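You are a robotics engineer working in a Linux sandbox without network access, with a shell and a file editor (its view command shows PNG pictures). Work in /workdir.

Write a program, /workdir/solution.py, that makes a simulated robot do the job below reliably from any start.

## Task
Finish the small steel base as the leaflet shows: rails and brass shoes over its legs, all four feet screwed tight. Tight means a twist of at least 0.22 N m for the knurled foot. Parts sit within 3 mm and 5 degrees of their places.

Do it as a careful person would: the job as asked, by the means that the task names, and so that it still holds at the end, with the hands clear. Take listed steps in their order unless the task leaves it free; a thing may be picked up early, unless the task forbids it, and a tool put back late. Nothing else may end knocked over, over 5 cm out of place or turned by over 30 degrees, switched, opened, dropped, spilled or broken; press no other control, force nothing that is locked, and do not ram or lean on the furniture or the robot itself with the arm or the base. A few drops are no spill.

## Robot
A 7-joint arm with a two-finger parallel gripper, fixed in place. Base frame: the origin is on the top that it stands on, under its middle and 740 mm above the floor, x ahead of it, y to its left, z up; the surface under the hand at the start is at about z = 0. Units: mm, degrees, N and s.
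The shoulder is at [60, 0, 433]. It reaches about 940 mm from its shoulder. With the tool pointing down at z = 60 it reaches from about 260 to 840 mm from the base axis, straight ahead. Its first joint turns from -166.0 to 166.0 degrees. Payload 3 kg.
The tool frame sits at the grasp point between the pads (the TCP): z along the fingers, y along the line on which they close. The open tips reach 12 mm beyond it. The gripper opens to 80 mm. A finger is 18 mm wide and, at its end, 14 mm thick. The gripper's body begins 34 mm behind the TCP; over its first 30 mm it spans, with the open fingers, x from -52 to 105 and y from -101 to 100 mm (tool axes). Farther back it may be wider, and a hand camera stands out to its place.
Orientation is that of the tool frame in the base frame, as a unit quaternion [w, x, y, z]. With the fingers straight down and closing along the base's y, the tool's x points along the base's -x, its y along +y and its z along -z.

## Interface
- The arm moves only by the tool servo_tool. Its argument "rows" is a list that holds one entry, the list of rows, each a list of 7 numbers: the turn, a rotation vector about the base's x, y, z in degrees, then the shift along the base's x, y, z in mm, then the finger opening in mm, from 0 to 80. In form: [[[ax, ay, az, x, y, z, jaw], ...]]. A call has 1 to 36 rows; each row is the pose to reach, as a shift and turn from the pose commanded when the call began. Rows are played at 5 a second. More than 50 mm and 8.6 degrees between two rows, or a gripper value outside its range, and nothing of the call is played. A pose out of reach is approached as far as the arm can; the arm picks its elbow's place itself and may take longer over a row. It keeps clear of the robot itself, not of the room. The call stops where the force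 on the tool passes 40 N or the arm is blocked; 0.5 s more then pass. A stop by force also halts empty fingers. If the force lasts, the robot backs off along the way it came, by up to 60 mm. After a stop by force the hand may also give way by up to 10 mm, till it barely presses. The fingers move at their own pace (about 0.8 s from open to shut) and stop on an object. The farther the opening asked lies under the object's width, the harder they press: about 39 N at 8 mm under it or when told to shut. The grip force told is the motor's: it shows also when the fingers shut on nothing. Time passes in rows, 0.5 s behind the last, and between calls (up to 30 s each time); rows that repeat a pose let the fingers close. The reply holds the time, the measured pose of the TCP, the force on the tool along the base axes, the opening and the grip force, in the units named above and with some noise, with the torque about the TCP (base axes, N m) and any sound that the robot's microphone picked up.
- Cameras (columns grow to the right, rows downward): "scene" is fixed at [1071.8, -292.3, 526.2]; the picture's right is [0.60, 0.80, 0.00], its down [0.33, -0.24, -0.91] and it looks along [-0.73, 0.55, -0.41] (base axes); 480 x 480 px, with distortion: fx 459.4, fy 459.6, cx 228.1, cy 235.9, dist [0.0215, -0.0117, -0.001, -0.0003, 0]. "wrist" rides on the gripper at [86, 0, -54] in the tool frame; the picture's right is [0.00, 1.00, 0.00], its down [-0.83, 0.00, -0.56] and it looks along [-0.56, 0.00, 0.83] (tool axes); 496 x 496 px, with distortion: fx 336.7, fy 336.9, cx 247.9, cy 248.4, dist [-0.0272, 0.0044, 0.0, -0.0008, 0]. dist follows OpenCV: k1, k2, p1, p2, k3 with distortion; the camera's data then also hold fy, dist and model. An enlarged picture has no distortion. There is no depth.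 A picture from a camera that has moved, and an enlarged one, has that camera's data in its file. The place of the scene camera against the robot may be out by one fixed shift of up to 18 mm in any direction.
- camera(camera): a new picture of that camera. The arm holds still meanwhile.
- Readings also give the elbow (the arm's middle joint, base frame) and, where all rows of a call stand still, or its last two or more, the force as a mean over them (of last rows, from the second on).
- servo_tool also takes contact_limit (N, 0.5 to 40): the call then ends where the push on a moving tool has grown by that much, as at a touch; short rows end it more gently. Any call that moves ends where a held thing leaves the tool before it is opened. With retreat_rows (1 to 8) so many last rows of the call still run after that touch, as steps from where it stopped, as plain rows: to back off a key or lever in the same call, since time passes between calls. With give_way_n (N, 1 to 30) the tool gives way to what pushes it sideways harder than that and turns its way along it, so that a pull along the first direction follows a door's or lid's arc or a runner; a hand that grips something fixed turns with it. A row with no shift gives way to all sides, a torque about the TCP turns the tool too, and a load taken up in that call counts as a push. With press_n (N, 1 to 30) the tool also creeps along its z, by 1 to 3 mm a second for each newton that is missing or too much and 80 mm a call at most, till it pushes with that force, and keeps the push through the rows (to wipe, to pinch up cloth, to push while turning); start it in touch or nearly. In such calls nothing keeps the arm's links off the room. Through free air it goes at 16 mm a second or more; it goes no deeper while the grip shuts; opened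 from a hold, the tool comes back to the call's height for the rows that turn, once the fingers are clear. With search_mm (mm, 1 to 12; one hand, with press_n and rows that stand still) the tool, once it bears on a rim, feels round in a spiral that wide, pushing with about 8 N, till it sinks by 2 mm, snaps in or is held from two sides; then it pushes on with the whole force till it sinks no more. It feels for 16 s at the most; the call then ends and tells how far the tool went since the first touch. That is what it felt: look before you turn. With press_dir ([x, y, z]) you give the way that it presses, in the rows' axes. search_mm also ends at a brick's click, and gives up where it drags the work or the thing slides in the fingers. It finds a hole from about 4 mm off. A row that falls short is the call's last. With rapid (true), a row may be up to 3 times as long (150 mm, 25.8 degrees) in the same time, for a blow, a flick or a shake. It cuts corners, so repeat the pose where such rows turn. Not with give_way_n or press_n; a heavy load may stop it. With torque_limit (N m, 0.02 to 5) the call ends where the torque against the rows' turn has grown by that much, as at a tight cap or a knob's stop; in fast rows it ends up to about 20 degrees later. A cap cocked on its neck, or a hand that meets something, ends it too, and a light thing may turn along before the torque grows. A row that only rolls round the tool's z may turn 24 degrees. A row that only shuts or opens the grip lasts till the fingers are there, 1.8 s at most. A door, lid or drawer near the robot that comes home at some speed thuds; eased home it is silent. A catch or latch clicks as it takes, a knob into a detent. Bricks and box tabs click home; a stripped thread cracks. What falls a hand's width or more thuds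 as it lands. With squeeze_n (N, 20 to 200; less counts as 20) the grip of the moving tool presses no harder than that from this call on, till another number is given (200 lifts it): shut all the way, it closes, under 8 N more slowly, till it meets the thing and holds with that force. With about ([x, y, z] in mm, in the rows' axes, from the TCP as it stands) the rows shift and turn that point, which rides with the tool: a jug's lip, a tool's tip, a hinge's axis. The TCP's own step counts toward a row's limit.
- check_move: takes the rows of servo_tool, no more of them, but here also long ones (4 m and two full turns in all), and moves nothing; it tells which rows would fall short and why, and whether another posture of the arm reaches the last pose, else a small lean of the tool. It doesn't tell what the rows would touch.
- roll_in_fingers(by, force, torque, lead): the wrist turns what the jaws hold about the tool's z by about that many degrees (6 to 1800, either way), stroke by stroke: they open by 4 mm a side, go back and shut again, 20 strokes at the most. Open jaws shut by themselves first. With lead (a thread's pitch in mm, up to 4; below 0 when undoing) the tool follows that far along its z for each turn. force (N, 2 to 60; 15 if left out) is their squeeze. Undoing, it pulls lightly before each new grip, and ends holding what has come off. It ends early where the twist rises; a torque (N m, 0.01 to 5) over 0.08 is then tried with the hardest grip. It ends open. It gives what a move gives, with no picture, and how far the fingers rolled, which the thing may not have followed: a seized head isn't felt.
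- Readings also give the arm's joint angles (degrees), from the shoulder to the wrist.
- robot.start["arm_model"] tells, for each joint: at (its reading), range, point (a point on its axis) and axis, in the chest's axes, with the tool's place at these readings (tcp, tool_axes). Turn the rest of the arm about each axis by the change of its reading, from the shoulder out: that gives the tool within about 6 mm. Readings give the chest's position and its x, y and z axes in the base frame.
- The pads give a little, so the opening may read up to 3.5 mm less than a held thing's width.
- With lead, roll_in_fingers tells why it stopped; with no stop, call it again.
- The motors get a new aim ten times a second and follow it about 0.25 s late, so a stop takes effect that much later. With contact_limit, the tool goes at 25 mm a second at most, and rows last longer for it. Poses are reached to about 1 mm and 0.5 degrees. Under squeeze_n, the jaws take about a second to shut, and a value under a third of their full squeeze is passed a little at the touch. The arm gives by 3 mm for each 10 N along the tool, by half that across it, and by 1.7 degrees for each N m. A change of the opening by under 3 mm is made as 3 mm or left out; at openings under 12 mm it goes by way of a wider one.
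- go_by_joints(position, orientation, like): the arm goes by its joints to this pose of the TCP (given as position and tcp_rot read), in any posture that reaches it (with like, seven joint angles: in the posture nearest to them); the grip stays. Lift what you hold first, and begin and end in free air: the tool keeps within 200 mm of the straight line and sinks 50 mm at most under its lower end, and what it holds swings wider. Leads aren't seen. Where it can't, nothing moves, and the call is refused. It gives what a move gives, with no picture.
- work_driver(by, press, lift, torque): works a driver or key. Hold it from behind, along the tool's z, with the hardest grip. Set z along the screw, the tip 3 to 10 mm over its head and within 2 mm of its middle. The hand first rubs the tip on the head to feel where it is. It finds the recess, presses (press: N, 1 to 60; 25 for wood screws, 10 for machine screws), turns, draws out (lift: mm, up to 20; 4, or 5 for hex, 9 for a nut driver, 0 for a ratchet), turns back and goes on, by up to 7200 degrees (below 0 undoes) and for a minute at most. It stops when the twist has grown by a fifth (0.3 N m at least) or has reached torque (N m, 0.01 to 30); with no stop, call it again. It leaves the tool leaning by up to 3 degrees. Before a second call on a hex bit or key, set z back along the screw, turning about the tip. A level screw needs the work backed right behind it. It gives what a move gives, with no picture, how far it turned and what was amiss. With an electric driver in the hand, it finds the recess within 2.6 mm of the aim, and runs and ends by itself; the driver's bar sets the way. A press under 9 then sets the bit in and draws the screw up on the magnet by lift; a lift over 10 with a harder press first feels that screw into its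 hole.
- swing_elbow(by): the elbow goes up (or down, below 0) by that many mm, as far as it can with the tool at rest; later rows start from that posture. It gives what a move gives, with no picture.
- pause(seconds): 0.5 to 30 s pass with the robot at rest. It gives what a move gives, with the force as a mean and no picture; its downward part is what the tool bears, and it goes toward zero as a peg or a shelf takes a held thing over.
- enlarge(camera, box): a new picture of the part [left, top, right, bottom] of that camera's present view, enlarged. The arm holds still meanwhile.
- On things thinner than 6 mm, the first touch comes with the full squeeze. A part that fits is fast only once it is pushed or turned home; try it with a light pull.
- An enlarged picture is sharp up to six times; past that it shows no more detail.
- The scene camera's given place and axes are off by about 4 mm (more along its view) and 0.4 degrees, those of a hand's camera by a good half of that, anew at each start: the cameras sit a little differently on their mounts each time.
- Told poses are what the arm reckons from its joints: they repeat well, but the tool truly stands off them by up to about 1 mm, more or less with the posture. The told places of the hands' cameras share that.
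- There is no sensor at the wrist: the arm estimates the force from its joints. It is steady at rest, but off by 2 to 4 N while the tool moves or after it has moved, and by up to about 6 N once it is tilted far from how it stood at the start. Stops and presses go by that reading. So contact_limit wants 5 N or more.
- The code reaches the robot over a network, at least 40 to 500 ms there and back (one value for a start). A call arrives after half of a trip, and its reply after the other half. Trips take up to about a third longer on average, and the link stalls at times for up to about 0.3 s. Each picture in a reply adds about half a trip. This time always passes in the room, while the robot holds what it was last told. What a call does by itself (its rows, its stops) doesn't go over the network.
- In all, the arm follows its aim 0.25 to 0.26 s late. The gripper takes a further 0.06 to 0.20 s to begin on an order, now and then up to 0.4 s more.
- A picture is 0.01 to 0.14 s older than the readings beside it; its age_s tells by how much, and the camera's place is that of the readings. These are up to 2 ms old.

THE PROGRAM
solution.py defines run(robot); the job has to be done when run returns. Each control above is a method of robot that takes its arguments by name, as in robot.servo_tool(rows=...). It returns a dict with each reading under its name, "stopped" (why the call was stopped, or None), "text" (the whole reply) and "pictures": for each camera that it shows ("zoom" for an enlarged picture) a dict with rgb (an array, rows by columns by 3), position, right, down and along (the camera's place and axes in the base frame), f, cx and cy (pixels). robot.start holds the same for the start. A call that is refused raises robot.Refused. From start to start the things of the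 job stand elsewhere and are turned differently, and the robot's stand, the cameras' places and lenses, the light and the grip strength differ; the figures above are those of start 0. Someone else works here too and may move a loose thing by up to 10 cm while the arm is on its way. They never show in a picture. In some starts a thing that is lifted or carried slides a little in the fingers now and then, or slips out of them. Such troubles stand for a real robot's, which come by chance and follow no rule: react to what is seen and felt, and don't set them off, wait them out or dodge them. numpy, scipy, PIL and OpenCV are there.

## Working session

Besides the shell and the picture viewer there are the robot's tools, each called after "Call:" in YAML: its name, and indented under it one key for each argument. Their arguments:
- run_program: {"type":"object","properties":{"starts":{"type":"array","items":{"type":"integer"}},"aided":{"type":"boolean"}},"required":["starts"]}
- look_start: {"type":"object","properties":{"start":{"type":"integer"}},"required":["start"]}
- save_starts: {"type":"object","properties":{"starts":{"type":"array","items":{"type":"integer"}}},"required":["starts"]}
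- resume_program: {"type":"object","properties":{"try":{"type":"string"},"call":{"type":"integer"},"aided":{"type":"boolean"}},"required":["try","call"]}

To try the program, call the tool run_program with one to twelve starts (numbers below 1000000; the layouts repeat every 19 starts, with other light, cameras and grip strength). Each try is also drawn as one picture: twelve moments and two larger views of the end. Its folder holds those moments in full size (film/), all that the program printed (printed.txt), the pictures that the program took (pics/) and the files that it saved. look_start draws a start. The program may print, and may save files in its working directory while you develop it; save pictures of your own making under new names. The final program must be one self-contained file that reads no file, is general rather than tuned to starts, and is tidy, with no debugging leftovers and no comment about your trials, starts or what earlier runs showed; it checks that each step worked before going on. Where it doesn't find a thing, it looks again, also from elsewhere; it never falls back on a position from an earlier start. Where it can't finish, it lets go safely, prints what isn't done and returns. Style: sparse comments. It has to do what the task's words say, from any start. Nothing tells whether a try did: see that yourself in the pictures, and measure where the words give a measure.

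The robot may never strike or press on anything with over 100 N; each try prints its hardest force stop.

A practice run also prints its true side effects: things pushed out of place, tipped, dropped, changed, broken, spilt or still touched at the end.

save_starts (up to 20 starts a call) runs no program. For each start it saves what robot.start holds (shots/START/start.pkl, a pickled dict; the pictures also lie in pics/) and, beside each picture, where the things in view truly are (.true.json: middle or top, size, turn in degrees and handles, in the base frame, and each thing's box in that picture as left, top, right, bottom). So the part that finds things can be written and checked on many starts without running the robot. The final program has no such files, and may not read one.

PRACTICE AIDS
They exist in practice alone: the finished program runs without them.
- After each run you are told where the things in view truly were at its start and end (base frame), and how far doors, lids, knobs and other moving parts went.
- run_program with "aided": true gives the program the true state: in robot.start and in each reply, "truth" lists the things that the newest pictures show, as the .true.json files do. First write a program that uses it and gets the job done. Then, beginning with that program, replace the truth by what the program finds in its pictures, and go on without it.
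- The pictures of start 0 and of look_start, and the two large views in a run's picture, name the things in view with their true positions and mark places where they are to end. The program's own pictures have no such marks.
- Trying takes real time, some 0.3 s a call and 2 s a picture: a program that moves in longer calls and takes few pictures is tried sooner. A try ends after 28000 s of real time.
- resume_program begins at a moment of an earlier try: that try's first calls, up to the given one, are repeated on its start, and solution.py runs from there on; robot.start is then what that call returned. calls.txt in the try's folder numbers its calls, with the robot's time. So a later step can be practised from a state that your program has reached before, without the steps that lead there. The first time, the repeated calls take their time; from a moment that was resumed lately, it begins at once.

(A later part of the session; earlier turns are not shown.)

```bash
cd /workdir/dev; cat p4_plan.py
```

```text
# ---------------------------------------------------------------- planning

TIPPING, PINCH = 108, 15  # a lean at which a part on its head falls over; the wall at a rail's end


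def cheapest(options, judge, enough=12):
    """options are (cost, ...); judge refuses one, or gives a further cost and its result. Gives both for the best."""
    best = None
    for cost, *option in sorted(options, key=lambda o: o[0]):
        if best and (cost >= best[0] - 1 or not enough):
            break
        verdict = judge(*option)
        enough -= bool(verdict)
        if verdict and (not best or cost + verdict[0] < best[0]):
            best = cost + verdict[0], verdict[1]
    return best


def depth(tilt):
    """How far the fingertips reach below the grasp point."""
    return 12 * np.cos(np.radians(tilt)) + 9.5 * abs(np.sin(np.radians(tilt)))


class Grasp:
    """grip is the tool's pose in the part's frame; lifts are the moves, in the room's frame, that free the part."""

    def __init__(self, part, grip, width, jaw, lifts):
        self.part, self.grip, self.width, self.jaw, self.lifts = part, grip, width, jaw, lifts


class Planner:
    def __init__(self, arm, room):
        self.arm, self.room, self.refused = arm, room, []

    def approach(self, pose):
        """The way in to a grasp: from where it is last looked at, down, and then along the fingers."""
        near = pose + pose.axis(2) * -38
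        look = Pose([*near.p[:2], pose.p[2] + 62], pose.R)
        return [self.arm.unfold(look), self.arm.unfold(near, FOLDED + 3), pose]

    def clearance(self, poses, jaw, solids, held=None, own=()):
        """The least room that the hand, and the points held in it, have along the poses."""
        least = 30.0
        for pose in poses:
            palm = pose(PALM)
            least = min(least, palm[:, 2].min(), gap(palm, [*solids, *own], least),
                        gap(pose(finger_skin(round(jaw))), solids, least) + 3.5)
            if held is not None:
                least = min(least, gap(pose(held), solids, least) + 3.5)
            if least < 0:
                break
        return least

    def arm_room(self, postures, solids):
        """The least room that the arm's links have in these postures."""
        return min(min(gap(points, solids, 30), points[:, 2].min()) for points in map(self.arm.links, postures))

    def rehearse(self, joints, poses, solids):
        """The least room that the arm's links have along the poses, and the joint angles at their end."""
        postures = None if joints is None else self.arm.trace(joints, poses)
        return (-99, None) if postures is None else (self.arm_room(postures, solids), postures[-1])

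    def descend(self, poses, jaw, solids, own=()):
        """A cost for coming down along these poses, and the joint angles there. None where it can't be done."""
        arm, spare = self.arm, min(map(self.arm.spare, poses))
        room = self.clearance(poses[::-1], jaw, solids, own=own) if spare > 0 else 0
        if room < 4.5:
            return None
        top = arm.above(poses[0])
        down = arm.arc(top, poses[0])
        if self.clearance(down, jaw, solids) < 4.5:
            return None
        links, joints = self.rehearse(arm.posture(top), down + straight(*poses), solids)
        if links < 4.5:
            return None
        return max(25 - spare, 0) / 2 + 2 * max(11 - min(room, links), 0) + max(abs(joints[4]) - 45, 0) / 8, joints

    def route(self, pose, then, jaw, solids, held):
        """A free way to the pose, from which the arm can go on along then.

        Gives the poses to play first, the pose and posture to swing to (or None), and the poses to play last.
        """
        arm, pace = self.arm, 45.0 if held is None else 35.0
        need = min(self.clearance([arm.goal, pose], jaw, solids, held) - 1.5, 14)

        def room(joints, path, then=()):
            links, joints = self.rehearse(joints, path, solids)
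            if links > -99 and then and arm.trace(joints, then) is None:
                return -99, None
            return min(links, self.clearance(path, jaw, solids, held)), joints

        def options():
            tidy = arm.posture(arm.above(arm.goal))
            if tidy is not None and abs(wrap(arm.joints[0] - tidy[0])) < 50:
                ways = [()] * (norm((pose.p - arm.goal.p)[:2]) < 280 and angle(pose.R, arm.goal.R) < (60 if held is None else 15))
                ways += [(arm.above(arm.goal, r, 215), arm.above(pose, r, 215)) for r in (330, 430) if held is not None]
                for marks in ways:
                    path = arm.arc(arm.goal, *marks, pose, mm=pace)
                    free, joints = room(arm.joints, path, then)
                    if free > -99 and abs(joints[2]) < 60 and abs(joints[4]) < 100:
                        yield free, (path, None, [])
            for z, (first, last) in itertools.product((CRUISE, CRUISE + 70), ((330, 330), (430, 330), (430, 430), (520, 520))):
                start, end = arm.above(arm.goal, first, z), arm.above(pose, last, z)
                up, down, there = arm.arc(arm.goal, start, mm=pace), arm.arc(end, pose, mm=pace), arm.posture(end)
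                for path in [up + arm.arc(start, end, mm=pace)] * (held is not None) + [up]:
                    free, joints = room(arm.joints, path)
                    if joints is not None and there is not None:
                        swing = np.linspace(joints, there, 3 + int(np.abs(there - joints).max() / 9))
                        free = min(free, self.arm_room(swing, solids), room(there, down, then)[0],
                                   self.clearance(list(map(arm.place, swing)), jaw, solids, held))
                        yield free, (path, (end, there), down)

        best = -99, None
        for option in options():
            best = max(best, option, key=lambda o: o[0])
            if best[0] >= need:
                break
        note('route', round(best[0]), round(need), best[1] and (len(best[1][0]), best[1][1] is not None, len(best[1][2]))) if best[0] < need else 0  # DBG
        return best[1] if best[0] >= min(need, 3) else None

    def holds(self, part):
        """Ways to take the part: cost, tool pose, width between the pads, and whether it can be fitted so."""
        kind, pose = part.kind, part.pose
        if kind in RAILS:
            end = kind.size[0] / 2 - 28
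            for turn, hole, tilt in itertools.product((0, 180), range(32, int(2 * end - 25), 6), (10, 0, 20, -10, 30, 40)):
                grasp = pose * spin(rz(turn)) * Pose([end - hole, 0, depth(tilt) - 12.2], tool(180, tilt))
                cost = abs(tilt - 10) / 3 + abs(hole - 68) / 8 + max(abs(end - hole) - 60, 0) / 4
                yield cost, grasp, 44, 44 <= hole <= 80 and tilt >= 0
            return
        standing = abs(part.lean - 90) > 45
        first = pose.yaw if standing else bearing(pose.axis(2))
        floor = RACK.size[2] * (kind is FOOT and part.middle[2] > 29)
        for yaw, tilt, back in itertools.product(range(0, 360, 15 if standing else 90),
                                                 (0, 7, -7, 15, -15, 24, -24, 33, 42, 49, 56), (0, 6)):
            endwise = not standing and yaw % 180 > 0
            corner = np.radians(abs(wrap(yaw, 90))) if kind is SHOE else 0
            point = pose([0, 0, -kind.size[2] / 2]) if endwise else part.middle
            point[2] = max(part.middle[2] + (9.3 if kind is SHOE and standing else 3 * (part.lean < 45)), floor + depth(tilt) + 2.2)
            if back and (floor or not standing or part.lean > 90):
                continue
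            grasp = Pose(point, tool(first + yaw, tilt)) * Pose([0, 0, -back])
            askew = slant(-grasp.R.inv().apply(pose.axis(2)))
            width = kind.size[2] + 2 if endwise else kind.size[1] * (np.cos(corner) + np.sin(corner))
            cost = abs(tilt) / 6 + askew / 4 + 8 * endwise + 14 * corner + back
            yield cost, grasp, int(width + 0.5), askew < 58 and not corner

    def seat(self, kind, grip, jaw):
        """The best open slot for a part held so. Gives the cost, and the slot's number and the part's turn in it."""
        solids = self.room.solids(*self.room.loose)
        turns = range(0, 360, 180 if kind in RAILS else 90 if kind is SHOE else 30)

        def judge(i, turn):
            pose = self.room.slot(kind, i) * spin(rz(turn)) * grip
            found = self.descend([pose + UP * 100, pose + UP * 45, pose], jaw, solids)
            return found and (found[0], (i, turn))

        return cheapest([(abs(self.arm.polar(self.room.slot(kind, i) * spin(rz(turn)) * grip)[3] - 20) / 50, i, turn)
                           for i in self.room.open_slots(kind) for turn in turns], judge)

    def lifts(self, part, pose, joints, width, solids):
        """How to get the part up and away; from under the robot's plate it has to go sideways first."""
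        arm, skin = self.arm, part.skin()
        skin = skin[np.min([s.distance(skin) for s in solids], axis=0) > -1]
        held, need = pose.inv()(skin), min(gap(skin, solids) + 2.5, 9)
        options = [(abs(rise - 90) / 100, [Pose(arm.unfold(pose + UP * z).p - pose.p) for z in (25, rise)])
                   for rise in (90, 160, 40)]
        options += [(2 + back / 40, [Pose(UP * 6), *(Pose(p.p - pose.p) for p in (aside, arm.unfold(aside + UP * 70)))])
                    for back in (25, 50) for aside in [pose + UP * 6 + pose.axis(2) * -back] if slant(-pose.axis(2)) > 20]
        if gap(skin, STAND, 70) < 70:
            pitches = (0, 15, 25, 35) if part.kind in RAILS else (0,)
            for pitch, yaw, shift, up in itertools.product(pitches, range(0, 360, 45), (20, 35, 50, 70, 90, 115), (10, 26)):
                out = rz(part.pose.yaw + yaw).apply([1, 0, 0])
                if (not pitch or yaw % 180 == 0) and out @ (part.middle - arm.shoulder) > 0:
                    heel = Pose(part.middle - out * part.kind.size[0] / 2)
                    free = heel * Pose(out * shift + UP * up, Rot.from_rotvec(np.cross(out, UP) * pitch, degrees=True)) * heel.inv()
                    options += [(3 + shift / 15 + pitch / 12 + (rise + up) / 200, [Pose(UP * (up - 2)), free, free + UP * rise + out * on])
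                                for rise, on in ((70, 0), (70, 20), (140, 20))]

        def judge(moves):
            marks = [pose] + [m * pose for m in moves]
            if min(map(arm.spare, marks)) < 0 or self.clearance(marks[::-1], width, solids, held) < min(need, 4.5):
                return None
            path = straight(*marks, mm=22)
            if self.clearance(path, width, solids, held) < min(need, 4.5):
                return None
            path += arm.arc(marks[-1], arm.above(marks[-1], 430 if part.kind is LONG else 330))
            room = self.clearance(path[3:], width, solids, held)
            links, after = self.rehearse(joints, path, solids) if room > min(need, 4.5) else (0, None)
            return links > 4.5 and abs(after[4]) < 90 and (max(min(need + 4, 13) - room, 0) / 2, moves)

        return cheapest(options, judge, 4)

    def grasp(self, part, to_fit=True, without=(), suits=None):
        """The best grasp of a part, one that it can be fitted with if so asked. Gives the cost and the grasp."""
        solids, own = self.room.solids(part, *without), part.solids()

        def judge(pose, width, play):
            if any(norm(pose.p - p.p) < 12 and angle(pose.R, p.R) < 8 for p in self.refused):
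                return None
            if self.clearance([pose], part.kind.size[1], solids) < 4:
                return None
            found, grip = self.descend(self.approach(pose), width + play, solids, own), part.pose.inv() * pose
            seat = found and (self.seat(part.kind, grip, width + 10) if to_fit else (0,))
            lifts = seat and self.lifts(part, pose, found[1], width, solids)
            if lifts and (suits is None or suits(grip)):
                return found[0] + seat[0] + lifts[0], Grasp(part, grip, width, width + play, lifts[1])
            return None

        options = [(cost + abs(self.arm.polar(pose)[3] - 20) / 50 + extra, pose, width, play)
                   for cost, pose, width, fits in self.holds(part) if fits or not to_fit
                   for extra, play in ((0, 14), (2, 9), (6, 5))]
        return cheapest(options, judge, 6)

    def berth(self, part, grip, lean, away_from=None, handy=True):
        """A tool pose that sets the held part down on bare table at that lean; if handy, ready to be fitted."""
        held, solids = grip.inv(), self.room.solids(part)
        tilt = min(range(-58, 59), key=lambda t: abs(slant(tool(0, t).apply(held.axis(2))) - lean) + abs(t) / 500)
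        if abs(slant(tool(0, tilt).apply(held.axis(2))) - lean) > 5:
            return None
        room, need = self.room.elbow_room(solids), 14 if part.kind in RAILS else 42
        ticks = np.arange(-400, 401, 25)
        spots = part.middle * [1, 1, 0] + np.array([[x, y, 0] for x in ticks for y in ticks])
        spots = spots[np.abs(np.linalg.norm((spots - self.arm.shoulder)[:, :2], axis=1) - 530) < 200]
        if away_from:
            spots = spots[np.min([s.distance(spots) for s in away_from.solids()], axis=0) > 130]
        options, now = [], (part.pose * grip).R
        for yaw in range(0, 360, 15 if part.kind in RAILS else 45):
            there = Part(part.kind, spin(tool(yaw, tilt)) * held)
            skin = there.skin(20)
            origin = -np.r_[there.middle[:2], skin[:, 2].min()]
            least = room(spots[:, None] + skin + origin).min(1)
            options += [(norm(spot - part.middle) + angle(tool(yaw, tilt), now) / 2 + 2 * max(need + 30 - free, 0),
                         Pose(spot + origin, tool(yaw, tilt))) for spot, free in zip(spots, least) if free > need]
        checks = 25
        for _, pose in sorted(options, key=lambda o: o[0]):
            found = self.descend([pose + UP * 130, pose + UP * 60, pose], part.kind.size[1] + 14, solids)
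            if found and found[0] == 0:
                there = Part(part.kind, pose * held)
                if lean == TIPPING:
                    there.pose = part.kind.lying(there.middle, bearing(there.pose.axis(2)), *part.kind.rests[1])
                if not handy or self.grasp(there, without=[part]):
                    return pose
                checks -= 1
                if not checks:
                    break
        return None

    def pinches(self, part):
        """Ways to pinch a rail's end, with one finger in its hole: cost and tool pose."""
        for turn, yaw, tilt in itertools.product((0, 180), (90, -90), (0, 10, -10, 18, -18, 24, -24, 30, 36)):
            end = part.pose * spin(rz(turn)) * Pose([part.kind.size[0] / 2 - 7.5, 0, 0], rz(yaw))
            yield abs(tilt) / 4, end * Pose([7 * np.sin(np.radians(tilt)), 0, depth(tilt) - 9.5], tool(0, tilt))

    def tow(self, part, without=()):
        """For a rail that can't be gripped across: a pinch whose lifts slide it over the table to a better place."""
        arm, solids, skin = self.arm, self.room.solids(part, *without), part.skin(15)
        bare, need = self.room.elbow_room(), min(gap(skin, solids) - 1, 8)
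        pinches = [(cost + found[0], pose, found[1]) for cost, pose in self.pinches(part)
                   if not any(norm(pose.p - p.p) < 12 and angle(pose.R, p.R) < 4 for p in self.refused)
                   for found in [self.descend(self.approach(pose), PINCH + 12, solids)] if found]
        pinches.sort(key=lambda p: p[0])

        def worth(there):
            radius = norm((there.middle - arm.shoulder)[:2])
            return max(radius - 700, 420 - radius, 0) / 4 + max(110 - gap(there.skin(30), solids, 110), 0) / 8

        options = []
        for length, way, turn in itertools.product((30, 55, 80, 110, 150), range(0, 360, 30), (0, 12, -12, 25, -25, 45, -45)):
            move = Pose(part.middle + rz(part.pose.yaw + way).apply([length, 0, 0]), rz(turn)) * Pose(-part.middle)
            there = Part(part.kind, move * part.pose)
            if worth(there) < worth(part) + 3 and bare(move(skin)).min() >= min(bare(skin).min(), 15):
                options.append((worth(there) + length / 40 + abs(turn) / 12, move, there))
        fallback, checks = None, 8
        for _, move, there in sorted(options, key=lambda o: o[0]):
            for _, pose, joints in pinches[:6]:
                path = straight(pose, move * pose, mm=20, deg=4)
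                if (min(gap((p * pose.inv())(skin), solids) for p in path) < need
                        or self.clearance(path + self.approach(path[-1]), PINCH + 12, solids) < 6
                        or self.rehearse(joints, path + self.approach(path[-1])[::-1], solids)[0] < 6):
                    continue
                found = Grasp(part, part.pose.inv() * pose, PINCH, PINCH + 12, [Pose(UP * 2.5), move + UP * 2.5])
                after, checks = self.grasp(there, without=[part, *without]), checks - 1
                if after and after[0] < 14:
                    return found
                fallback = max(fallback or (-999,), (-after[0] if after else -worth(there) - 100, found), key=lambda f: f[0])
                break
            if not checks:
                break
        return fallback and fallback[1]

    def shut_in(self, part):
        """Whether a shoe or foot will be much harder to take once the rails are on."""
        if part.kind in RAILS or gap(part.skin(), Part(BASE, self.room.base).solids(), 170) >= 170:
            return False
        later = copy.copy(self.room)
        later.filled = {(kind, i) for kind in (*RAILS, SHOE)[:2 + (part.kind is FOOT)] for i in range(len(SLOTS[kind]))}
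        now, then = (Planner(self.arm, room).grasp(part, False, room.loose) for room in (self.room, later))
        return bool(now) and (not then or then[0] > now[0] + 18)

    def blockers(self, part):
        """The loose parts that have to go before this one can be got at."""
        def free(without):
            return self.grasp(part, False, without) or (part.kind in RAILS and self.tow(part, without))

        gaps = {p: gap(part.skin(), p.solids(), 160) for p in self.room.loose if p is not part}
        near = sorted((p for p in gaps if gaps[p] < 160), key=lambda p: -gaps[p])
        if not free(near):
            return []
        for other in list(near):
            if free([p for p in near if p is not other]):
                near.remove(other)
        return near[::-1]
```

```bash
cd /workdir/dev; cat p5_job.py
```

```text
# ---------------------------------------------------------------- the job

ENTRY = {LONG: 60.0, SHORT: 46.0, SHOE: 32.0, FOOT: 15.0}  # height over its slot at which a part meets the leg
THREAD, STROKE, SQUEEZE = 6.0, 150.0, 26.0  # at this squeeze the pads slip on a foot only once it is tight


class Job:
    def __init__(self, robot):
        self.robot, self.arm = robot, Arm(robot)
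        self.eyes = Eyes(self.arm)
        self.room = Room(self.eyes)
        self.planner = Planner(self.arm, self.room)
        self.held, self.grip, self.tight = None, None, set()
        self.early = 7  # moves left for clearing the base's surroundings before the first rail
        scene = View(robot.start["pictures"]["scene"])
        self.bench, self.front = scene.ground(100) * [1, 1, 0], scene.eye

    def go(self, pose, jaw=None, rest=4, then=()):
        """Through free air to a pose, in a posture from which the arm can go on along then."""
        arm, held = self.arm, self.held and Part(self.held.kind, self.grip.inv()).skin(14)
        route = self.planner.route(pose, then, max(arm.opening, jaw or 0), self.room.solids(self.held), held)
        if route is None:
            raise Trouble("no free way for the hand was found")
        path, swing, onward = route
        if swing:
            arm.play(path, jaw)
            arm.swing(*swing)
            path = onward
        arm.play(path + [pose] * rest, jaw)
        if rest > 2:
            arm.trim()

    def overlook(self, point):
        v = self.arm.polar(Pose(point))
        point = self.arm.unpolar(np.r_[np.clip(v[0], 340, 680), np.clip(v[1], -115, 115), 0, 0, 0, 0, 0]).p
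        self.go(self.eyes.post(point, bearing(point - self.arm.shoulder) + 180, 34, 780, 0), jaw=80)

    def survey(self, *kinds):
        """Looks over the table from one place after another till all parts of these kinds are known."""
        spots = [(0, -130), (-250, -90), (250, -90), (0, -340), (0, 30), (-330, -330), (330, -330)]
        for n, (x, y) in enumerate(spots):
            self.overlook(self.room.base([x, y, 0]))
            self.room.scan(0.6 if n else 1.0)
            if not any(self.room.missing(kind) > 0 for kind in kinds):
                return

    def fix_base(self, pairs):
        """Takes the base's pose from points in its frame and where they were seen."""
        own, seen = (np.array(p) for p in zip(*pairs))
        R, a, b = self.room.base.R, own - own.mean(0), seen - seen.mean(0)
        if len(own) > 1:
            R = rz(np.degrees(np.arctan2(np.cross(a, b)[:, 2].sum(), (a * b)[:, :2].sum())))
        if np.abs(R.apply(a) - b)[:, :2].max() > 4:
            return False
        self.room.base = Pose(seen.mean(0) - R.apply(own.mean(0)), R)
        return True

    def find_base(self):
        room, before = self.room, self.room.base
        kind, z = BASE, 22
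        rails = [SLOTS[k][i] for k, i in room.filled if k is LONG]
        if rails:
            edges = join(*((slot(LONG.edges[0]), LONG.edges[1]) for slot in rails))
            kind, z = Kind("base", BASE.size, edges, yaws=before.yaw + np.arange(-45, 46, 3), least=0.3, apart=40), 94
        centre = self.bench if before is None else before.p
        for shift in ((0, 0), (-110, 0), (0, 150), (0, -150), (140, 0)):
            self.overlook(centre + rz(bearing(centre)).apply([*shift, 0]))
            view = self.eyes.wide()
            for pose in Plan(view, view.ground(z), 520, 2.0, STAND + view.fingers).peaks(kind)[:2]:
                backward = pose.axis(1) @ (self.front - pose.p) > 0 if before is None else pose.axis(0) @ before.axis(0) < 0
                room.base = Pose([*pose.p[:2], LEG_TOP], pose.R * rz(180 * backward))
                if room.fit_rails(self.eyes.zoom(room.base(LEGS - 40 * UP), 40)) if rails else self.fit_rings(view):
                    return
                room.base = before
        raise Trouble("the base wasn't found")

    def fit_rings(self, view):
        legs = [leg for leg in LEGS if not hidden(view.eye, self.room.base(leg)[None], view.fingers, 4)[0]]
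        pairs = [(leg, self.eyes.spot(RING, self.room.base(leg), 14)) for leg in legs]
        pairs = [(leg, found[0]) for leg, found in pairs if found]
        return len(pairs) >= 3 and self.fix_base(pairs)

    def sight(self, kind, point, R, twice=True):
        """Measures a round thing with the hand turned by R: from two sides, so that errors of the camera's place cancel."""
        solids, camera = self.room.solids(self.held), self.eyes.expected(spin(R))
        held = self.held and Part(self.held.kind, self.grip.inv())
        rim, skin, options = point + circle(kind.size[0] / 2 + 4, z=1.5, n=8)[0], held and held.skin(14), []
        for u, v in itertools.product((0, -0.3, 0.3, -0.55, 0.55), (-0.55, -0.35, -0.15, 0.05)):
            ray = camera.axes @ [u, v, 1] / norm([u, v, 1])
            for distance in (130, 160, 195, 240) if slant(-ray) < 56 else ():
                pose = Pose(point - ray * distance - camera.eye, R)
                near = fingers(self.arm.opening, pose) + (Part(held.kind, pose * held.pose).solids() if held else [])
                if (self.arm.spare(pose) > 5 and not hidden(pose.p + camera.eye, rim, near, 2).any()
                        and not hidden(pose.p + camera.eye, rim + UP * 2, solids, 0).any()
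                        and self.planner.clearance([pose], self.arm.opening, solids, skin) > 15):
                    options.append((distance / 8 + slant(-ray) / 3 + 10 * abs(u), ray, pose))
                    break
        lines = []
        while options and len(lines) < 1 + twice:
            option = min(options, key=lambda o: o[0] + sum(2 * max(28 - np.degrees(norm(o[1] - r)), 0) for _, r in lines))
            options = [o for o in options if norm(o[1] - option[1]) > 0.25]
            self.go(option[2])
            found = self.eyes.spot(kind, point, 8) or (None if lines else self.eyes.spot(kind, point, 30))
            if found:
                point = found[0]
                lines.append((found[1].eye, (point - found[1].eye) / norm(point - found[1].eye)))
        if not lines:
            raise Missing(f"the {kind.name} wasn't seen")
        across = [np.eye(3) - np.outer(ray, ray) for _, ray in lines]
        return np.linalg.solve(sum(across) + 0.001 * np.eye(3), sum(a @ eye for a, (eye, _) in zip(across, lines)) + 0.001 * point)

    def check_grip(self):
        """Looks at how the part lies in the fingers now."""
        part, arm = self.held, self.arm
        if arm.opening < 20:
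            raise Trouble(f"the {part.kind.name} isn't in the fingers")
        kind, held = part.kind, self.grip.inv()
        view = self.eyes.wide() if kind in RAILS else self.eyes.zoom((arm.at * held)([0, 0, -17]), 36)
        slack = (3, 3, 3, 3, 3, 0) if kind is FOOT else (3, 1.5, 3, 1.5, 3, 1)
        fits = [fit(view, kind.outline, arm.at * held, slack, (2.5, 1.2, 0.7, 0.45))]
        for pitch in (0, -5, 5, -11, 11, -19, 19, -30, 30, -42, 42):
            if best_of(fits)[0] > (0.86 if pitch in (0, -5, 5) else 0.7):
                break
            pose = arm.at * spin(ry(pitch)) * held
            if kind in RAILS:
                pose = fit(view, kind.outline, pose, (0, *slack[1:]), (5, 2.5, 1))[1]
            slid = [pose + (pose.axis(0) if kind in RAILS else view.axes[:, 1]) * s for s in np.arange(-14, 14.1, 1.0)]
            slid.sort(key=lambda p: -support(view, kind.outline, p, give=0.7).mean())
            fits += [fit(view, kind.outline, p, slack, (2, 1.2, 0.7, 0.45)) for p in slid[:3]]
        share, pose = best_of(fits)
        note('grip', round(fits[0][0], 2), round(share, 2), len(fits), (arm.at.inv() * pose).p - held.p, round(slant((arm.at * held).R.inv().apply(pose.axis(2))), 1))  # DBG
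        if share < 0.6:
            raise Trouble(f"the {kind.name} wasn't made out in the fingers")
        part.pose, self.grip = pose, pose.inv() * arm.at

    def take(self, grasp):
        """Shuts the fingers on a part. Gives the tool's pose, or None where the grasp has to be planned anew."""
        arm, room, planner, part = self.arm, self.room, self.planner, grasp.part
        note('PICK', part.kind.name, part.middle.round(0), round(part.lean), 'grip', grasp.grip.p.round(0), 'tilt', round(slant(-(part.pose * grasp.grip).axis(2))), 'jaw', grasp.jaw, 'lifts', len(grasp.lifts))  # DBG
        planned = part.pose * grasp.grip
        way = planner.approach(planned)
        onward = straight(*way, *(m * planned for m in grasp.lifts))
        self.go(way[0], jaw=grasp.jaw, then=onward)
        if not arm.can_follow(onward):
            planner.refused.append(planned)
            return None
        view = self.eyes.wide()
        for other in room.loose:
            skin = other.skin(12)
            if other is not part and gap(planned(finger_skin(grasp.jaw)), other.solids()) < 12 and view.shows(skin).mean() > 0.3:
                room.locate(other, view)
        if not room.locate(part, view):
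            room.loose.remove(part)
            again = part.kind not in RAILS and room.identify(part.kind, part.pose)
            if not again:
                raise Trouble(f"the {part.kind.name} isn't where it was")
            room.loose.append(again)
            return None
        holds = planner.pinches(part) if grasp.width == PINCH else planner.holds(part)
        pose = min((hold[1] for hold in holds), key=lambda p: norm(p.p - planned.p) + angle(p.R, planned.R))
        way = planner.approach(pose)
        if planner.clearance(way[1:], grasp.jaw, room.solids(part)) < 3.8:
            note('no room')  # DBG
            return None
        if arm.feel(*way[1:], limit=7) and norm(arm.at.p - pose.p) > 2.5 and arm.feel(pose, limit=6):
            if norm(arm.at.p - pose.p) > 3:
                planner.refused.append(planned)
                arm.move(way[1], way[0], mm=15)
                raise Trouble(f"the fingers met something on the way to the {part.kind.name}")
        arm.grip(0, squeeze_n=200)
        note('shut', arm.opening)  # DBG
        if not min(part.kind.size[1], grasp.width) - 6 < arm.opening < grasp.width + 2.5:
            arm.grip(grasp.jaw)
            arm.move(way[1], way[0], mm=15)
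            raise Trouble(f"the fingers missed the {part.kind.name}")
        return pose

    def pick(self, grasp):
        part, pose = grasp.part, self.take(grasp)
        if pose:
            self.held, self.grip = part, part.pose.inv() * self.arm.at
            self.arm.move(*(m * pose for m in grasp.lifts), mm=18, deg=4, rest=2)
            if grasp.width < part.kind.size[1] + 1:
                self.check_grip()
        return bool(pose)

    def tow(self, part):
        """Slides a rail to a better place. Tells whether there was a way to try."""
        arm, grasp = self.arm, self.planner.tow(part)
        pose = grasp and self.take(grasp)
        if pose:
            arm.move(*(m * pose for m in grasp.lifts), mm=8, deg=2, rest=1)
            part.pose = grasp.lifts[-1] * part.pose + UP * -2.5
            arm.grip(grasp.jaw)
            arm.move(*self.planner.approach(arm.goal)[1::-1], mm=15)
            self.survey(part.kind)
        return bool(grasp)

    def let_go(self):
        self.arm.grip(round(self.arm.opening + 12))
        self.held = None
        self.arm.move(self.arm.goal + UP * 85, mm=18, rest=3)

    def set_down(self, lean, **wishes):
        part = self.held
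        pose = self.planner.berth(part, self.grip, lean, **wishes) or self.planner.berth(part, self.grip, lean, handy=False)
        if pose is None:
            raise Trouble(f"there is no room to put the {part.kind.name} down")
        note('SET DOWN', lean, pose.p.round(0))  # DBG
        self.go(pose + UP * 60, rest=2, then=straight(pose + UP * 60, pose))
        self.arm.move(pose + UP * 18, mm=15)
        self.arm.feel(pose + UP * -2, limit=5)
        if self.arm.at.p[2] > pose.p[2] + 8:
            self.arm.feel(pose + UP * -2, limit=6)
        part.pose = self.arm.at * self.grip.inv()
        if lean == TIPPING:
            part.pose = part.kind.lying(part.middle, bearing(part.pose.axis(2)), *part.kind.rests[1])
        self.let_go()

    def sink(self, seat, enough):
        """Lowers the held part towards this pose, and circles a little where it catches. Tells whether it got near enough."""
        arm, goal = self.arm, seat * self.grip
        for attempt in range(5):
            arm.feel(goal, limit=6 if attempt < 3 else 9)
            height = arm.at.p[2] - goal.p[2]
            note('sink', round(height, 1), (arm.at.p - goal.p)[:2])  # DBG
            if height < enough:
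                return True
            if attempt in (1, 3):
                centre = goal + UP * (height - 1.5)
                arm.play([centre + rz(1200 * s).apply([2.8 * np.sin(np.pi * s), 0, 0]) for s in np.linspace(0, 1, 34)],
                         may_stop=True)
        return False

    def aim(self, kind, grip, afresh):
        """Chooses the slot for a part held so, and measures the base there. Gives the slot's number and the part's pose."""
        room, found = self.room, self.planner.seat(kind, grip, kind.size[1] + 10)
        if not found:
            raise Trouble(f"the {kind.name} can't be fitted as it lies in the fingers")
        i, turn = found[1]
        slot = SLOTS[kind][i] * spin(rz(turn))
        R = (room.base * slot * grip).R
        if kind in RAILS:
            marks = [(RING, slot([s * (kind.size[0] / 2 - 28), 0, 0]) * [1, 1, 0]) for s in np.array([1, -1]) * np.sign(grip.axis(0)[0])]
        else:
            marks = [(BORE, SLOTS[SHOE][k].p) if (SHOE, k) in room.filled else (RING, LEGS[k])
                     for k in (i, *(k for k in (3 - i, i ^ 1, i ^ 2) if (FOOT, k) not in room.filled))]
        (mark, own), pairs = marks[0], []
        pairs.append((own, self.sight(mark, room.base(own), R)))
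        shift = pairs[0][1] - room.base(own)
        if len(marks) > 1 and (afresh or norm(shift[:2]) > 3.5):
            pairs.append((marks[1][1], self.sight(marks[1][0], room.base(marks[1][1]) + shift, R, False)))
        note('SLOT', i, turn, [(seen - room.base(own)).round(1) for own, seen in pairs])  # DBG
        if not self.fix_base(pairs):
            raise Trouble("the legs aren't where they were")
        self.fix_base(pairs[:1])
        return i, room.base * slot

    def install(self):
        part, kind, arm, room = self.held, self.held.kind, self.arm, self.room
        for attempt in range(3):
            i, seat = self.aim(kind, self.grip, kind in RAILS and attempt > 0)
            over = (seat + UP * (ENTRY[kind] + 22)) * self.grip
            self.go(over, then=straight(over, seat * self.grip))
            self.check_grip()
            if kind is FOOT:
                seat = Pose(seat.p, Rot.align_vectors([UP], [part.pose.axis(2)])[0] * part.pose.R)
            arm.move((seat + UP * (ENTRY[kind] + 5)) * self.grip, mm=5, deg=1.5, rest=2)
            note('over', (seat.inv() * arm.at * self.grip.inv()).p, round(wrap((arm.at * self.grip.inv()).yaw - seat.yaw), 2))  # DBG
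            home = self.sink(seat + UP * (THREAD - 1), 2.5) if kind is FOOT else self.sink(seat + UP * 0.5, 4.5)
            if home and kind not in RAILS:
                self.check_grip()
                note('entered', round(part.pose.p[2] - seat.p[2], 1), round(part.lean, 1))  # DBG
                home = part.pose.p[2] - seat.p[2] < 5.5 + THREAD * (kind is FOOT) and part.lean < 12
            if home:
                self.let_go()
                room.loose.remove(part)
                if kind is FOOT:
                    room.filled.add((kind, i))
                elif not self.seated(kind, i):
                    raise Trouble(f"the {kind.name} wasn't seen in its place")
                return
            arm.move(arm.goal + UP * (seat.p[2] + ENTRY[kind] + 25 - (arm.at * self.grip.inv()).p[2]), mm=5, rest=2)
            self.check_grip()
        raise Trouble(f"the {kind.name} didn't go onto its leg")

    def seated(self, kind, i):
        """Looks whether a part sits in this slot, and notes it."""
        room, slot = self.room, self.room.slot(kind, i)
        if kind is FOOT:
            there = self.foot_height(i) is not None
        else:
            view = self.eyes.zoom(Part(kind, slot).skin(30), 14)
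            solids = [s for s in room.solids() if s.middle[2] + s.extent[2] > slot.p[2] + 1]
            solids += [Solid(15, 15, (-60, 0), room.base * Pose(leg)) for leg in LEGS if kind in RAILS]
            share, pose = fit(view, kind.outline, slot, (1, 1, 3, 0.3, 0.3, 1.5), (2.5, 1.2, 0.6), solids, 0.6)
            note('height', kind.name, i, round(share, 2), pose.p - slot.p)  # DBG
            there = share > 0.55 and norm((pose.p - slot.p)[:2]) < 3 and pose.p[2] - slot.p[2] < 3
        if there:
            room.filled.add((kind, i))
        return there

    def hand_over(self, kind, i, roll):
        return tool(bearing(self.room.slot(kind, i).p - self.arm.shoulder) + roll)

    def foot_height(self, i):
        """Measures how far over its slot a foot stands, and the base by it. None where there is no foot."""
        slot = self.room.slot(FOOT, i)
        try:
            top = self.sight(HEAD, slot.p + UP * THREAD / 2, self.hand_over(FOOT, i, 45))
        except Missing:
            return None
        height = top[2] - slot.p[2]
        note('foot', i, top - slot.p)  # DBG
        self.fix_base([(SLOTS[FOOT][i].p + UP * height, top)])
        return height

    def screw(self, i):
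        """Turns a foot that stands in its leg till it is down and tight."""
        arm, room, firm = self.arm, self.room, False
        for _ in range(5):
            height = self.foot_height(i)
            if height is None:
                room.filled.discard((FOOT, i))
                raise Trouble("the foot wasn't seen in its leg")
            if firm and height < 2.5:
                self.tight.add(i)
                return
            grasp = Pose(room.slot(FOOT, i).p + UP * max(height - 9.5, -3.5), self.hand_over(FOOT, i, 45))
            ends = [Pose(grasp.p - UP * s * 0.26, rz(-s * STROKE / 2) * grasp.R) for s in (-1, 1)]
            self.go(grasp + UP * 35, jaw=50, then=straight(grasp + UP * 35, grasp, *ends))
            if arm.feel(grasp, limit=7) and arm.at.p[2] > grasp.p[2] + 3 and arm.feel(grasp, limit=7):
                raise Trouble("the fingers met something on the way to the foot")
            if firm:
                self.strokes(*ends[::-1], 4)
            firm = self.strokes(*ends, 18)
            arm.grip(50)
            arm.move(arm.goal + UP * 45, mm=15)
        raise Trouble("a foot didn't get tight")

    def strokes(self, start, end, most):
        """Turns the foot stroke by stroke. Tells whether it resisted through three in a row."""
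        arm, free, resisted = self.arm, [], []
        for _ in range(most):
            arm.play([arm.goal] * 2 + [blend(arm.goal, start, t / 7) for t in range(1, 8)], jaw=48)
            free.append(arm.twist)
            arm.grip(0, squeeze_n=SQUEEZE)
            if not 30 < arm.opening < 40:
                raise Trouble("the fingers missed the foot")
            twists = []
            for k in range(0, 10, 2):
                arm.play([blend(start, end, (k + t) / 10) for t in (1, 2)])
                twists.append(arm.twist)
            resisted.append(np.mean(twists))
            note('stroke', round(free[-1], 2), np.array(twists), arm.opening, (arm.at.p - arm.goal.p))  # DBG
            if len(free) >= 4 and min(resisted[-3:]) - np.mean(free) > 0.14 and end.p[2] < start.p[2]:
                return True
        return False

    def shift(self, part, lean=None, **wishes):
        """Puts a part elsewhere, by default lying as it does now. Tells whether there was a way to try."""
        lean = part.rest if lean is None else lean
        found = self.planner.grasp(part, False, suits=lambda grip: self.planner.berth(part, grip, lean, **wishes))
        if found and self.pick(found[1]):
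            self.set_down(lean, **wishes)
            self.survey(part.kind)
        return bool(found)

    def make_way(self, parts):
        """Moves one of the parts to where it is easier to take, or else what is in its way."""
        parts = sorted(parts, key=lambda p: norm(p.middle - self.arm.shoulder))
        for part in parts:
            if part.rest == 180 and (self.shift(part, TIPPING) or self.shift(part, handy=False, away_from=part)):
                return
            if part.rest < 180 and self.shift(part):
                return
        if any(self.tow(part) for part in parts if part.kind in RAILS):
            return
        for part in parts:
            for other in self.planner.blockers(part):
                if self.shift(other, away_from=part, handy=False) or (other.kind in RAILS and self.tow(other)):
                    return
        self.planner.refused.clear()
        raise Trouble(f"no way was found to take the {parts[0].kind.name}")

    def advance(self, kind):
        """One step towards having all parts of the kind in place."""
        if self.room.missing(kind) > 0:
            self.survey(kind)
        if not self.room.parts(kind):
            raise Trouble(f"no loose {kind.name} was found")
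        shut_in = self.early and not self.room.filled and next(filter(self.planner.shut_in, self.room.loose), None)
        self.early = self.early - 1 if shut_in else 0
        if shut_in:
            return self.make_way([shut_in])
        grasps = [g for g in map(self.planner.grasp, self.room.parts(kind)) if g]
        if not grasps:
            return self.make_way(self.room.parts(kind))
        grasp = min(grasps, key=lambda g: g[0])[1]
        if kind in RAILS:
            self.aim(kind, grasp.grip, True)
        if self.pick(grasp):
            self.install()

    def empty_hand(self):
        """Puts down what is still held, and raises the hand clear."""
        arm = self.arm
        arm.play([arm.goal] * 2, may_stop=True)
        if self.held and arm.opening < 20:
            self.room.loose.remove(self.held)
            self.held = None
        if not self.held and not arm.jaw:
            arm.grip(round(arm.opening + 12))
        arm.move(arm.goal + UP * np.clip(250 - arm.goal.p[2], 0, 80 if arm.spare(arm.goal + UP * 80) > 0 else 25), mm=8, may_stop=True)
        if self.held:
            self.held.pose = arm.at * self.grip.inv()
            held = self.grip.inv()
            leans = [tilt for tilt, _ in self.held.kind.rests]
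            self.set_down(min(leans, key=lambda lean: abs(lean - slant(tool(0).apply(held.axis(2))))), handy=False)

    def recover(self, kind):
        """After trouble: empties the hand and takes stock of the base, its slots and the loose parts."""
        self.empty_hand()
        self.find_base()
        self.survey()
        if self.room.missing(kind) > 0:
            for i in self.room.open_slots(kind):
                self.go(Pose(self.room.slot(kind, i).p + UP * (170 if kind in RAILS else 70), self.hand_over(kind, i, 0)), jaw=80)
                self.seated(kind, i)

    def work(self):
        room = self.room
        self.find_base()
        room.fixed += [Solid(*ranges, room.base * pose) for *ranges, pose in BEHIND]
        rings = room.base(LEGS)
        self.eyes.calibrate(min(rings, key=lambda r: abs(norm((r - self.arm.shoulder)[:2]) - 500)), self.go)
        self.find_base()
        self.survey(*SLOTS)
        note('FOUND', [(p.kind.name[:5], *p.middle.round().astype(int).tolist(), round(p.lean)) for p in room.loose])  # DBG
        for kind in SLOTS:
            troubled = False
            for _ in range(30):
                standing = [i for k, i in room.filled if k is FOOT and i not in self.tight]
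                if not standing and not room.open_slots(kind):
                    break
                try:
                    if troubled:
                        self.recover(kind)
                    troubled = False
                    if standing:
                        self.screw(standing[0])
                    elif room.open_slots(kind):
                        self.advance(kind)
                except (Trouble, self.robot.Refused) as trouble:
                    print(f"{trouble}; looking again")
                    troubled = True
            if room.open_slots(kind):
                return

    def finish(self):
        try:
            self.empty_hand()
            self.go(self.arm.above(self.arm.goal, height=380), jaw=80, rest=1)
        except (Trouble, self.robot.Refused) as trouble:
            print(f"while clearing the hand: {trouble}")
        left = [f"{len(self.room.open_slots(kind))} x {kind.name} not fitted" for kind in SLOTS if self.room.open_slots(kind)]
        left += [f"{4 - len(self.tight)} x foot not screwed tight"] * (len(self.tight) < 4)
        print("Not done: " + ", ".join(left) if left else "The base is finished.")


def run(robot):
    job = Job(robot)
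    try:
        job.work()
    except (Trouble, robot.Refused) as trouble:
        print(trouble)
    finally:
        job.finish()
```

```bash
cd /workdir/dev; cat dbg.py full.sh ed.py sm.sh sp.py lg.py off.py; ls /workdir /workdir/runs 2>/dev/null | head -80; nproc; free -g
```

```text
import pickle as _pk, time as _time
np.set_printoptions(suppress=True,linewidth=250,precision=2)
_LOG=[];_CALLS=[];_NOTES=[]
def note(*a): _NOTES.append(f"{SPY.n} t={SPY.last['t']:.0f} c={_time.process_time():.0f} "+' '.join(map(str,a)))
_print=print
class _Abort(BaseException): pass
_MAXT=5
def print(*a):
    note('PRINT',*a); _print(*a)
    if sum('looking again' in n for n in _NOTES)==_MAXT and 'looking again' in str(a): Job.finish=lambda s:None; raise _Abort
class _Spy:
    def __init__(s,r): s.r=r; s.start=r.start; s.Refused=r.Refused; s.n=0; s.last=r.start; s.truth={}
    def __getattr__(s,name):
        f=getattr(s.r,name)
        def g(**kw):
            rep=f(**kw); s.n+=1
            if 'position' in rep: s.last=rep
            for p in rep.get('pictures',{}).values():
                _LOG.append(dict(p,rgb=cv2.imencode('.jpg',p['rgb'],[1,97])[1],n=s.n,tag='wide' if name=='camera' else 'zoom',truth=rep.get('truth'),tcp=s.last['position'],quat=s.last['tcp_rot'],opening=s.last['opening']))
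            if rep.get('stopped') and 'as much as was asked' not in rep['stopped'] and name=='servo_tool': note('STOPPED',rep['stopped'])
            if any(k.startswith(('sound','heard')) for k in rep): note('SOUND',[(k,v) for k,v in rep.items() if k.startswith(('sound','heard'))])
            _CALLS.append(f"{s.n} {name} { {k:v for k,v in kw.items() if k!='rows'} } rows={len(kw['rows'][0]) if 'rows' in kw else ''} | "+' ; '.join(l for l in rep['text'].split('\n') if not l.startswith(('chest','elbow','joints allow'))))
            return rep
        return g
_run=run
def run(robot):
    global SPY
    SPY=_Spy(robot); t0=_time.time()
    try: _run(SPY)
    except _Abort: pass
    finally:
        note('real',round(_time.time()-t0))
        _pk.dump(_LOG,open('log.pkl','wb')); open('spy.txt','w').write('\n'.join(_CALLS)); open('notes.txt','w').write('\n'.join(_NOTES)+'\n')
#!/bin/bash
cd /workdir/dev; ./mk.sh p0_head.py p1_vision.py p2_arm.py p3_room.py p4_plan.py p5_job.py "$@"
def sub(f,a,b,n=1):
    s=open('/workdir/dev/'+f).read(); assert s.count(a)>=1,(f,a); open('/workdir/dev/'+f,'w').write(s.replace(a,b) if n==0 else s.replace(a,b,n))
def cut(f,a,b,new):
    s=open('/workdir/dev/'+f).read(); i=s.index(a); j=s.index(b,i) if b else len(s); open('/workdir/dev/'+f,'w').write(s[:i]+new+s[j:])
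#!/bin/bash
# sm.sh RUN [pattern]
for d in $(ls -d /workdir/runs/$1_start* | sort -t t -k3 -n); do echo "== $(basename $d) $(tail -1 $d/notes.txt) picks=$(grep -c PICK $d/notes.txt)"; grep -E "${2:-PRINT|STOPPED|SOUND|DRAG|refused}" $d/notes.txt | cut -c1-${3:-150} | sed 's/ c=[0-9]*//'; done
import sys,re
run=sys.argv[1]; L=open(f'/workdir/runs/{run}/spy.txt').read().split('\n')
for a in sys.argv[2:]:
    a,b=(a.split('-')*2)[:2]
    for l in L[int(a)-1:int(b)]:
        l=re.sub(r' ; (mean force|moment|finger_force): [^;]*',' ',l); l=re.sub(r'(position|tcp_rot|wrist_force|joint angles|opening): ','',l).replace('servo_tool','sv').replace(', ',',').replace('  ',' ').replace('; the commanded pose is now the measured one','')
        print(l[:330])
from ds import *
import cv2,sys
def log(run):
    L=pickle.load(open(glob.glob(f'/workdir/runs/{run}')[0]+'/log.pkl','rb'))
    for p in L: p['rgb']=cv2.imdecode(p['rgb'],1)
    return {p['n']:p for p in L}
def tile(ims,cols=3,size=496,out='/workdir/dev/a.png'):
    ims=[cv2.resize(np.ascontiguousarray(i[...,::-1]),(size,size),interpolation=cv2.INTER_AREA) for i in ims]
    while len(ims)%cols: ims.append(ims[0]*0)
    cv2.imwrite(out,np.vstack([np.hstack(ims[i:i+cols]) for i in range(0,len(ims),cols)]))
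def label(im,t):
    im=np.ascontiguousarray(im).copy(); cv2.putText(im,str(t),(4,18),0,0.6,(255,0,0),2); return im
if __name__=='__main__':
    L=log(sys.argv[1]); tile([label(L[int(n)]['rgb'],n) for n in sys.argv[4:]],int(sys.argv[2]),int(sys.argv[3]))
# offline planner test on true layouts
from ds import *
import maps,sys,time
g=lib('p0_head.py','p1_vision.py','p2_arm.py','p3_room.py','p4_plan.py','p5_job.py'); g['note']=lambda *a:None; globals().update(g)
np.set_printoptions(suppress=True,linewidth=200,precision=0)
class R:
    def __init__(s,n): s.start=pickle.load(open(f'/workdir/shots/{n}/start.pkl','rb'))
def world(s):
    job=Job(R(s)); room=job.room; b=BASES[s]; room.base=Pose([b[0],b[1],140],rz(b[2])); room.fixed+=[Solid(*r,room.base*p) for *r,p in BEHIND]; room.rack=room.base*Pose([215,-165,-121])
    ij=np.stack(np.meshgrid(np.arange(361),np.arange(361)),-1)*5+room.CORNER; q=room.base.inv()(np.c_[ij.reshape(-1,2),np.zeros(361*361)]).reshape(361,361,3)
    room.table=(q[...,1]>-420)&(q[...,1]<300)&(np.abs(q[...,0])<650)&~((q[...,1]>153)&(q[...,0]<-90))
    for t in maps.truth(s):
        K={'long':LONG,'shor':SHORT,'bras':SHOE,'knur':FOOT}.get(t['name'][:4])
        if K:
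            tilt=t['tilt']; P=Pose(np.array(t['centre'])-UP*.4*(K is FOOT),rz(t['yaw'])*ry(tilt))*Pose([0,0,K.size[2]/2])
            p=Part(K,P)
            if all(norm(p.middle-o.middle)>10 for o in room.loose): room.loose.append(p)
    if s==18: room.loose+=[Part(SHOE,Pose([177,188,34.6],rz(25))),Part(FOOT,Pose([175,90,35]))]
    return job
def dry(job):
    room=job.room; pl=job.planner; out=[]
    def pick(G):
        job.held,job.grip=G.part,G.grip; K=G.part.kind
        out.append(f"{K.name[:2]}/t{slant(-(G.part.pose*G.grip).axis(2)):.0f}{'j%d'%(G.jaw-G.width) if G.jaw-G.width<13 else ''}{'L' if len(G.lifts)>2 else ''}"); return True
    def install():
        K=job.held.kind; c,(i,_)=pl.seat(K,job.grip,K.size[1]+10); room.filled.add((K,i)); room.loose.remove(job.held); job.held=None
        if c>8: out.append(f'seat{c:.0f}')
    def set_down(lean,**w):
        p=job.held; m=p.middle; T=pl.berth(p,job.grip,lean,**w); p.pose=T*job.grip.inv(); job.held=None
        if lean==TIPPING: p.pose=p.kind.lying(p.middle,bearing(p.pose.axis(2)),*p.kind.rests[1])
        out.append(f"MOVE{lean} {m[:2]}>{p.middle[:2]}")
    def tow(p):
        G=pl.tow(p)
        if G: pose=p.pose*G.grip; m,y=p.middle,p.pose.yaw; p.pose=G.lifts[-1]*p.pose+UP*-2.5; out.append(f"TOW t{slant(-pose.axis(2)):.0f} sp{job.arm.spare(pose):.0f} {(p.middle-m)[:2]} {wrap(p.pose.yaw-y):.0f}")
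        return bool(G)
    job.pick,job.set_down,job.tow,job.install,job.survey,job.aim=pick,set_down,tow,install,lambda *k:None,lambda *k:None
    for K in SLOTS:
        for n in range(14):
            if not(room.parts(K) and room.open_slots(K)): break
            t0=time.time()
            try: job.advance(K)
            except Trouble as e: out.append(f"FAIL {e} {[p.middle for p in room.parts(K)]}"); break
            finally:
                if time.time()-t0>15: out.append(f"[{time.time()-t0:.0f}s]")
        else: out.append('LOOP')
    return ' '.join(out).replace('. ',' ').replace('.]',']')
if __name__=='__main__':
    for s in map(int,sys.argv[1:]): print(s,dry(world(s)),flush=True)
/workdir:
__pycache__
dev
pics
runs
shots
solution.py
start0

/workdir/runs:
002_start1
003_start13
004_start0
005_start4
006_start14
007_start0
007_start1
007_start2
007_start3
007_start4
007_start5
007_start6
007_start7
007_start8
007_start9
008_start13
008_start16
008_start17
008_start7
008_start8
009_start4
010_start4
011_start4
012_start18
012_start4
012_start9
013_start4
014_start4
015_start4
016_start10
016_start2
016_start4
017_start20
017_start21
017_start23
017_start26
017_start28
017_start29
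017_start30
017_start31
017_start32
017_start33
017_start34
017_start35
018_start20
019_start33
020_start34
2
               total        used        free      shared  buff/cache   available
Mem:               3           0           3           0           0           3
Swap:              0           0           0
```

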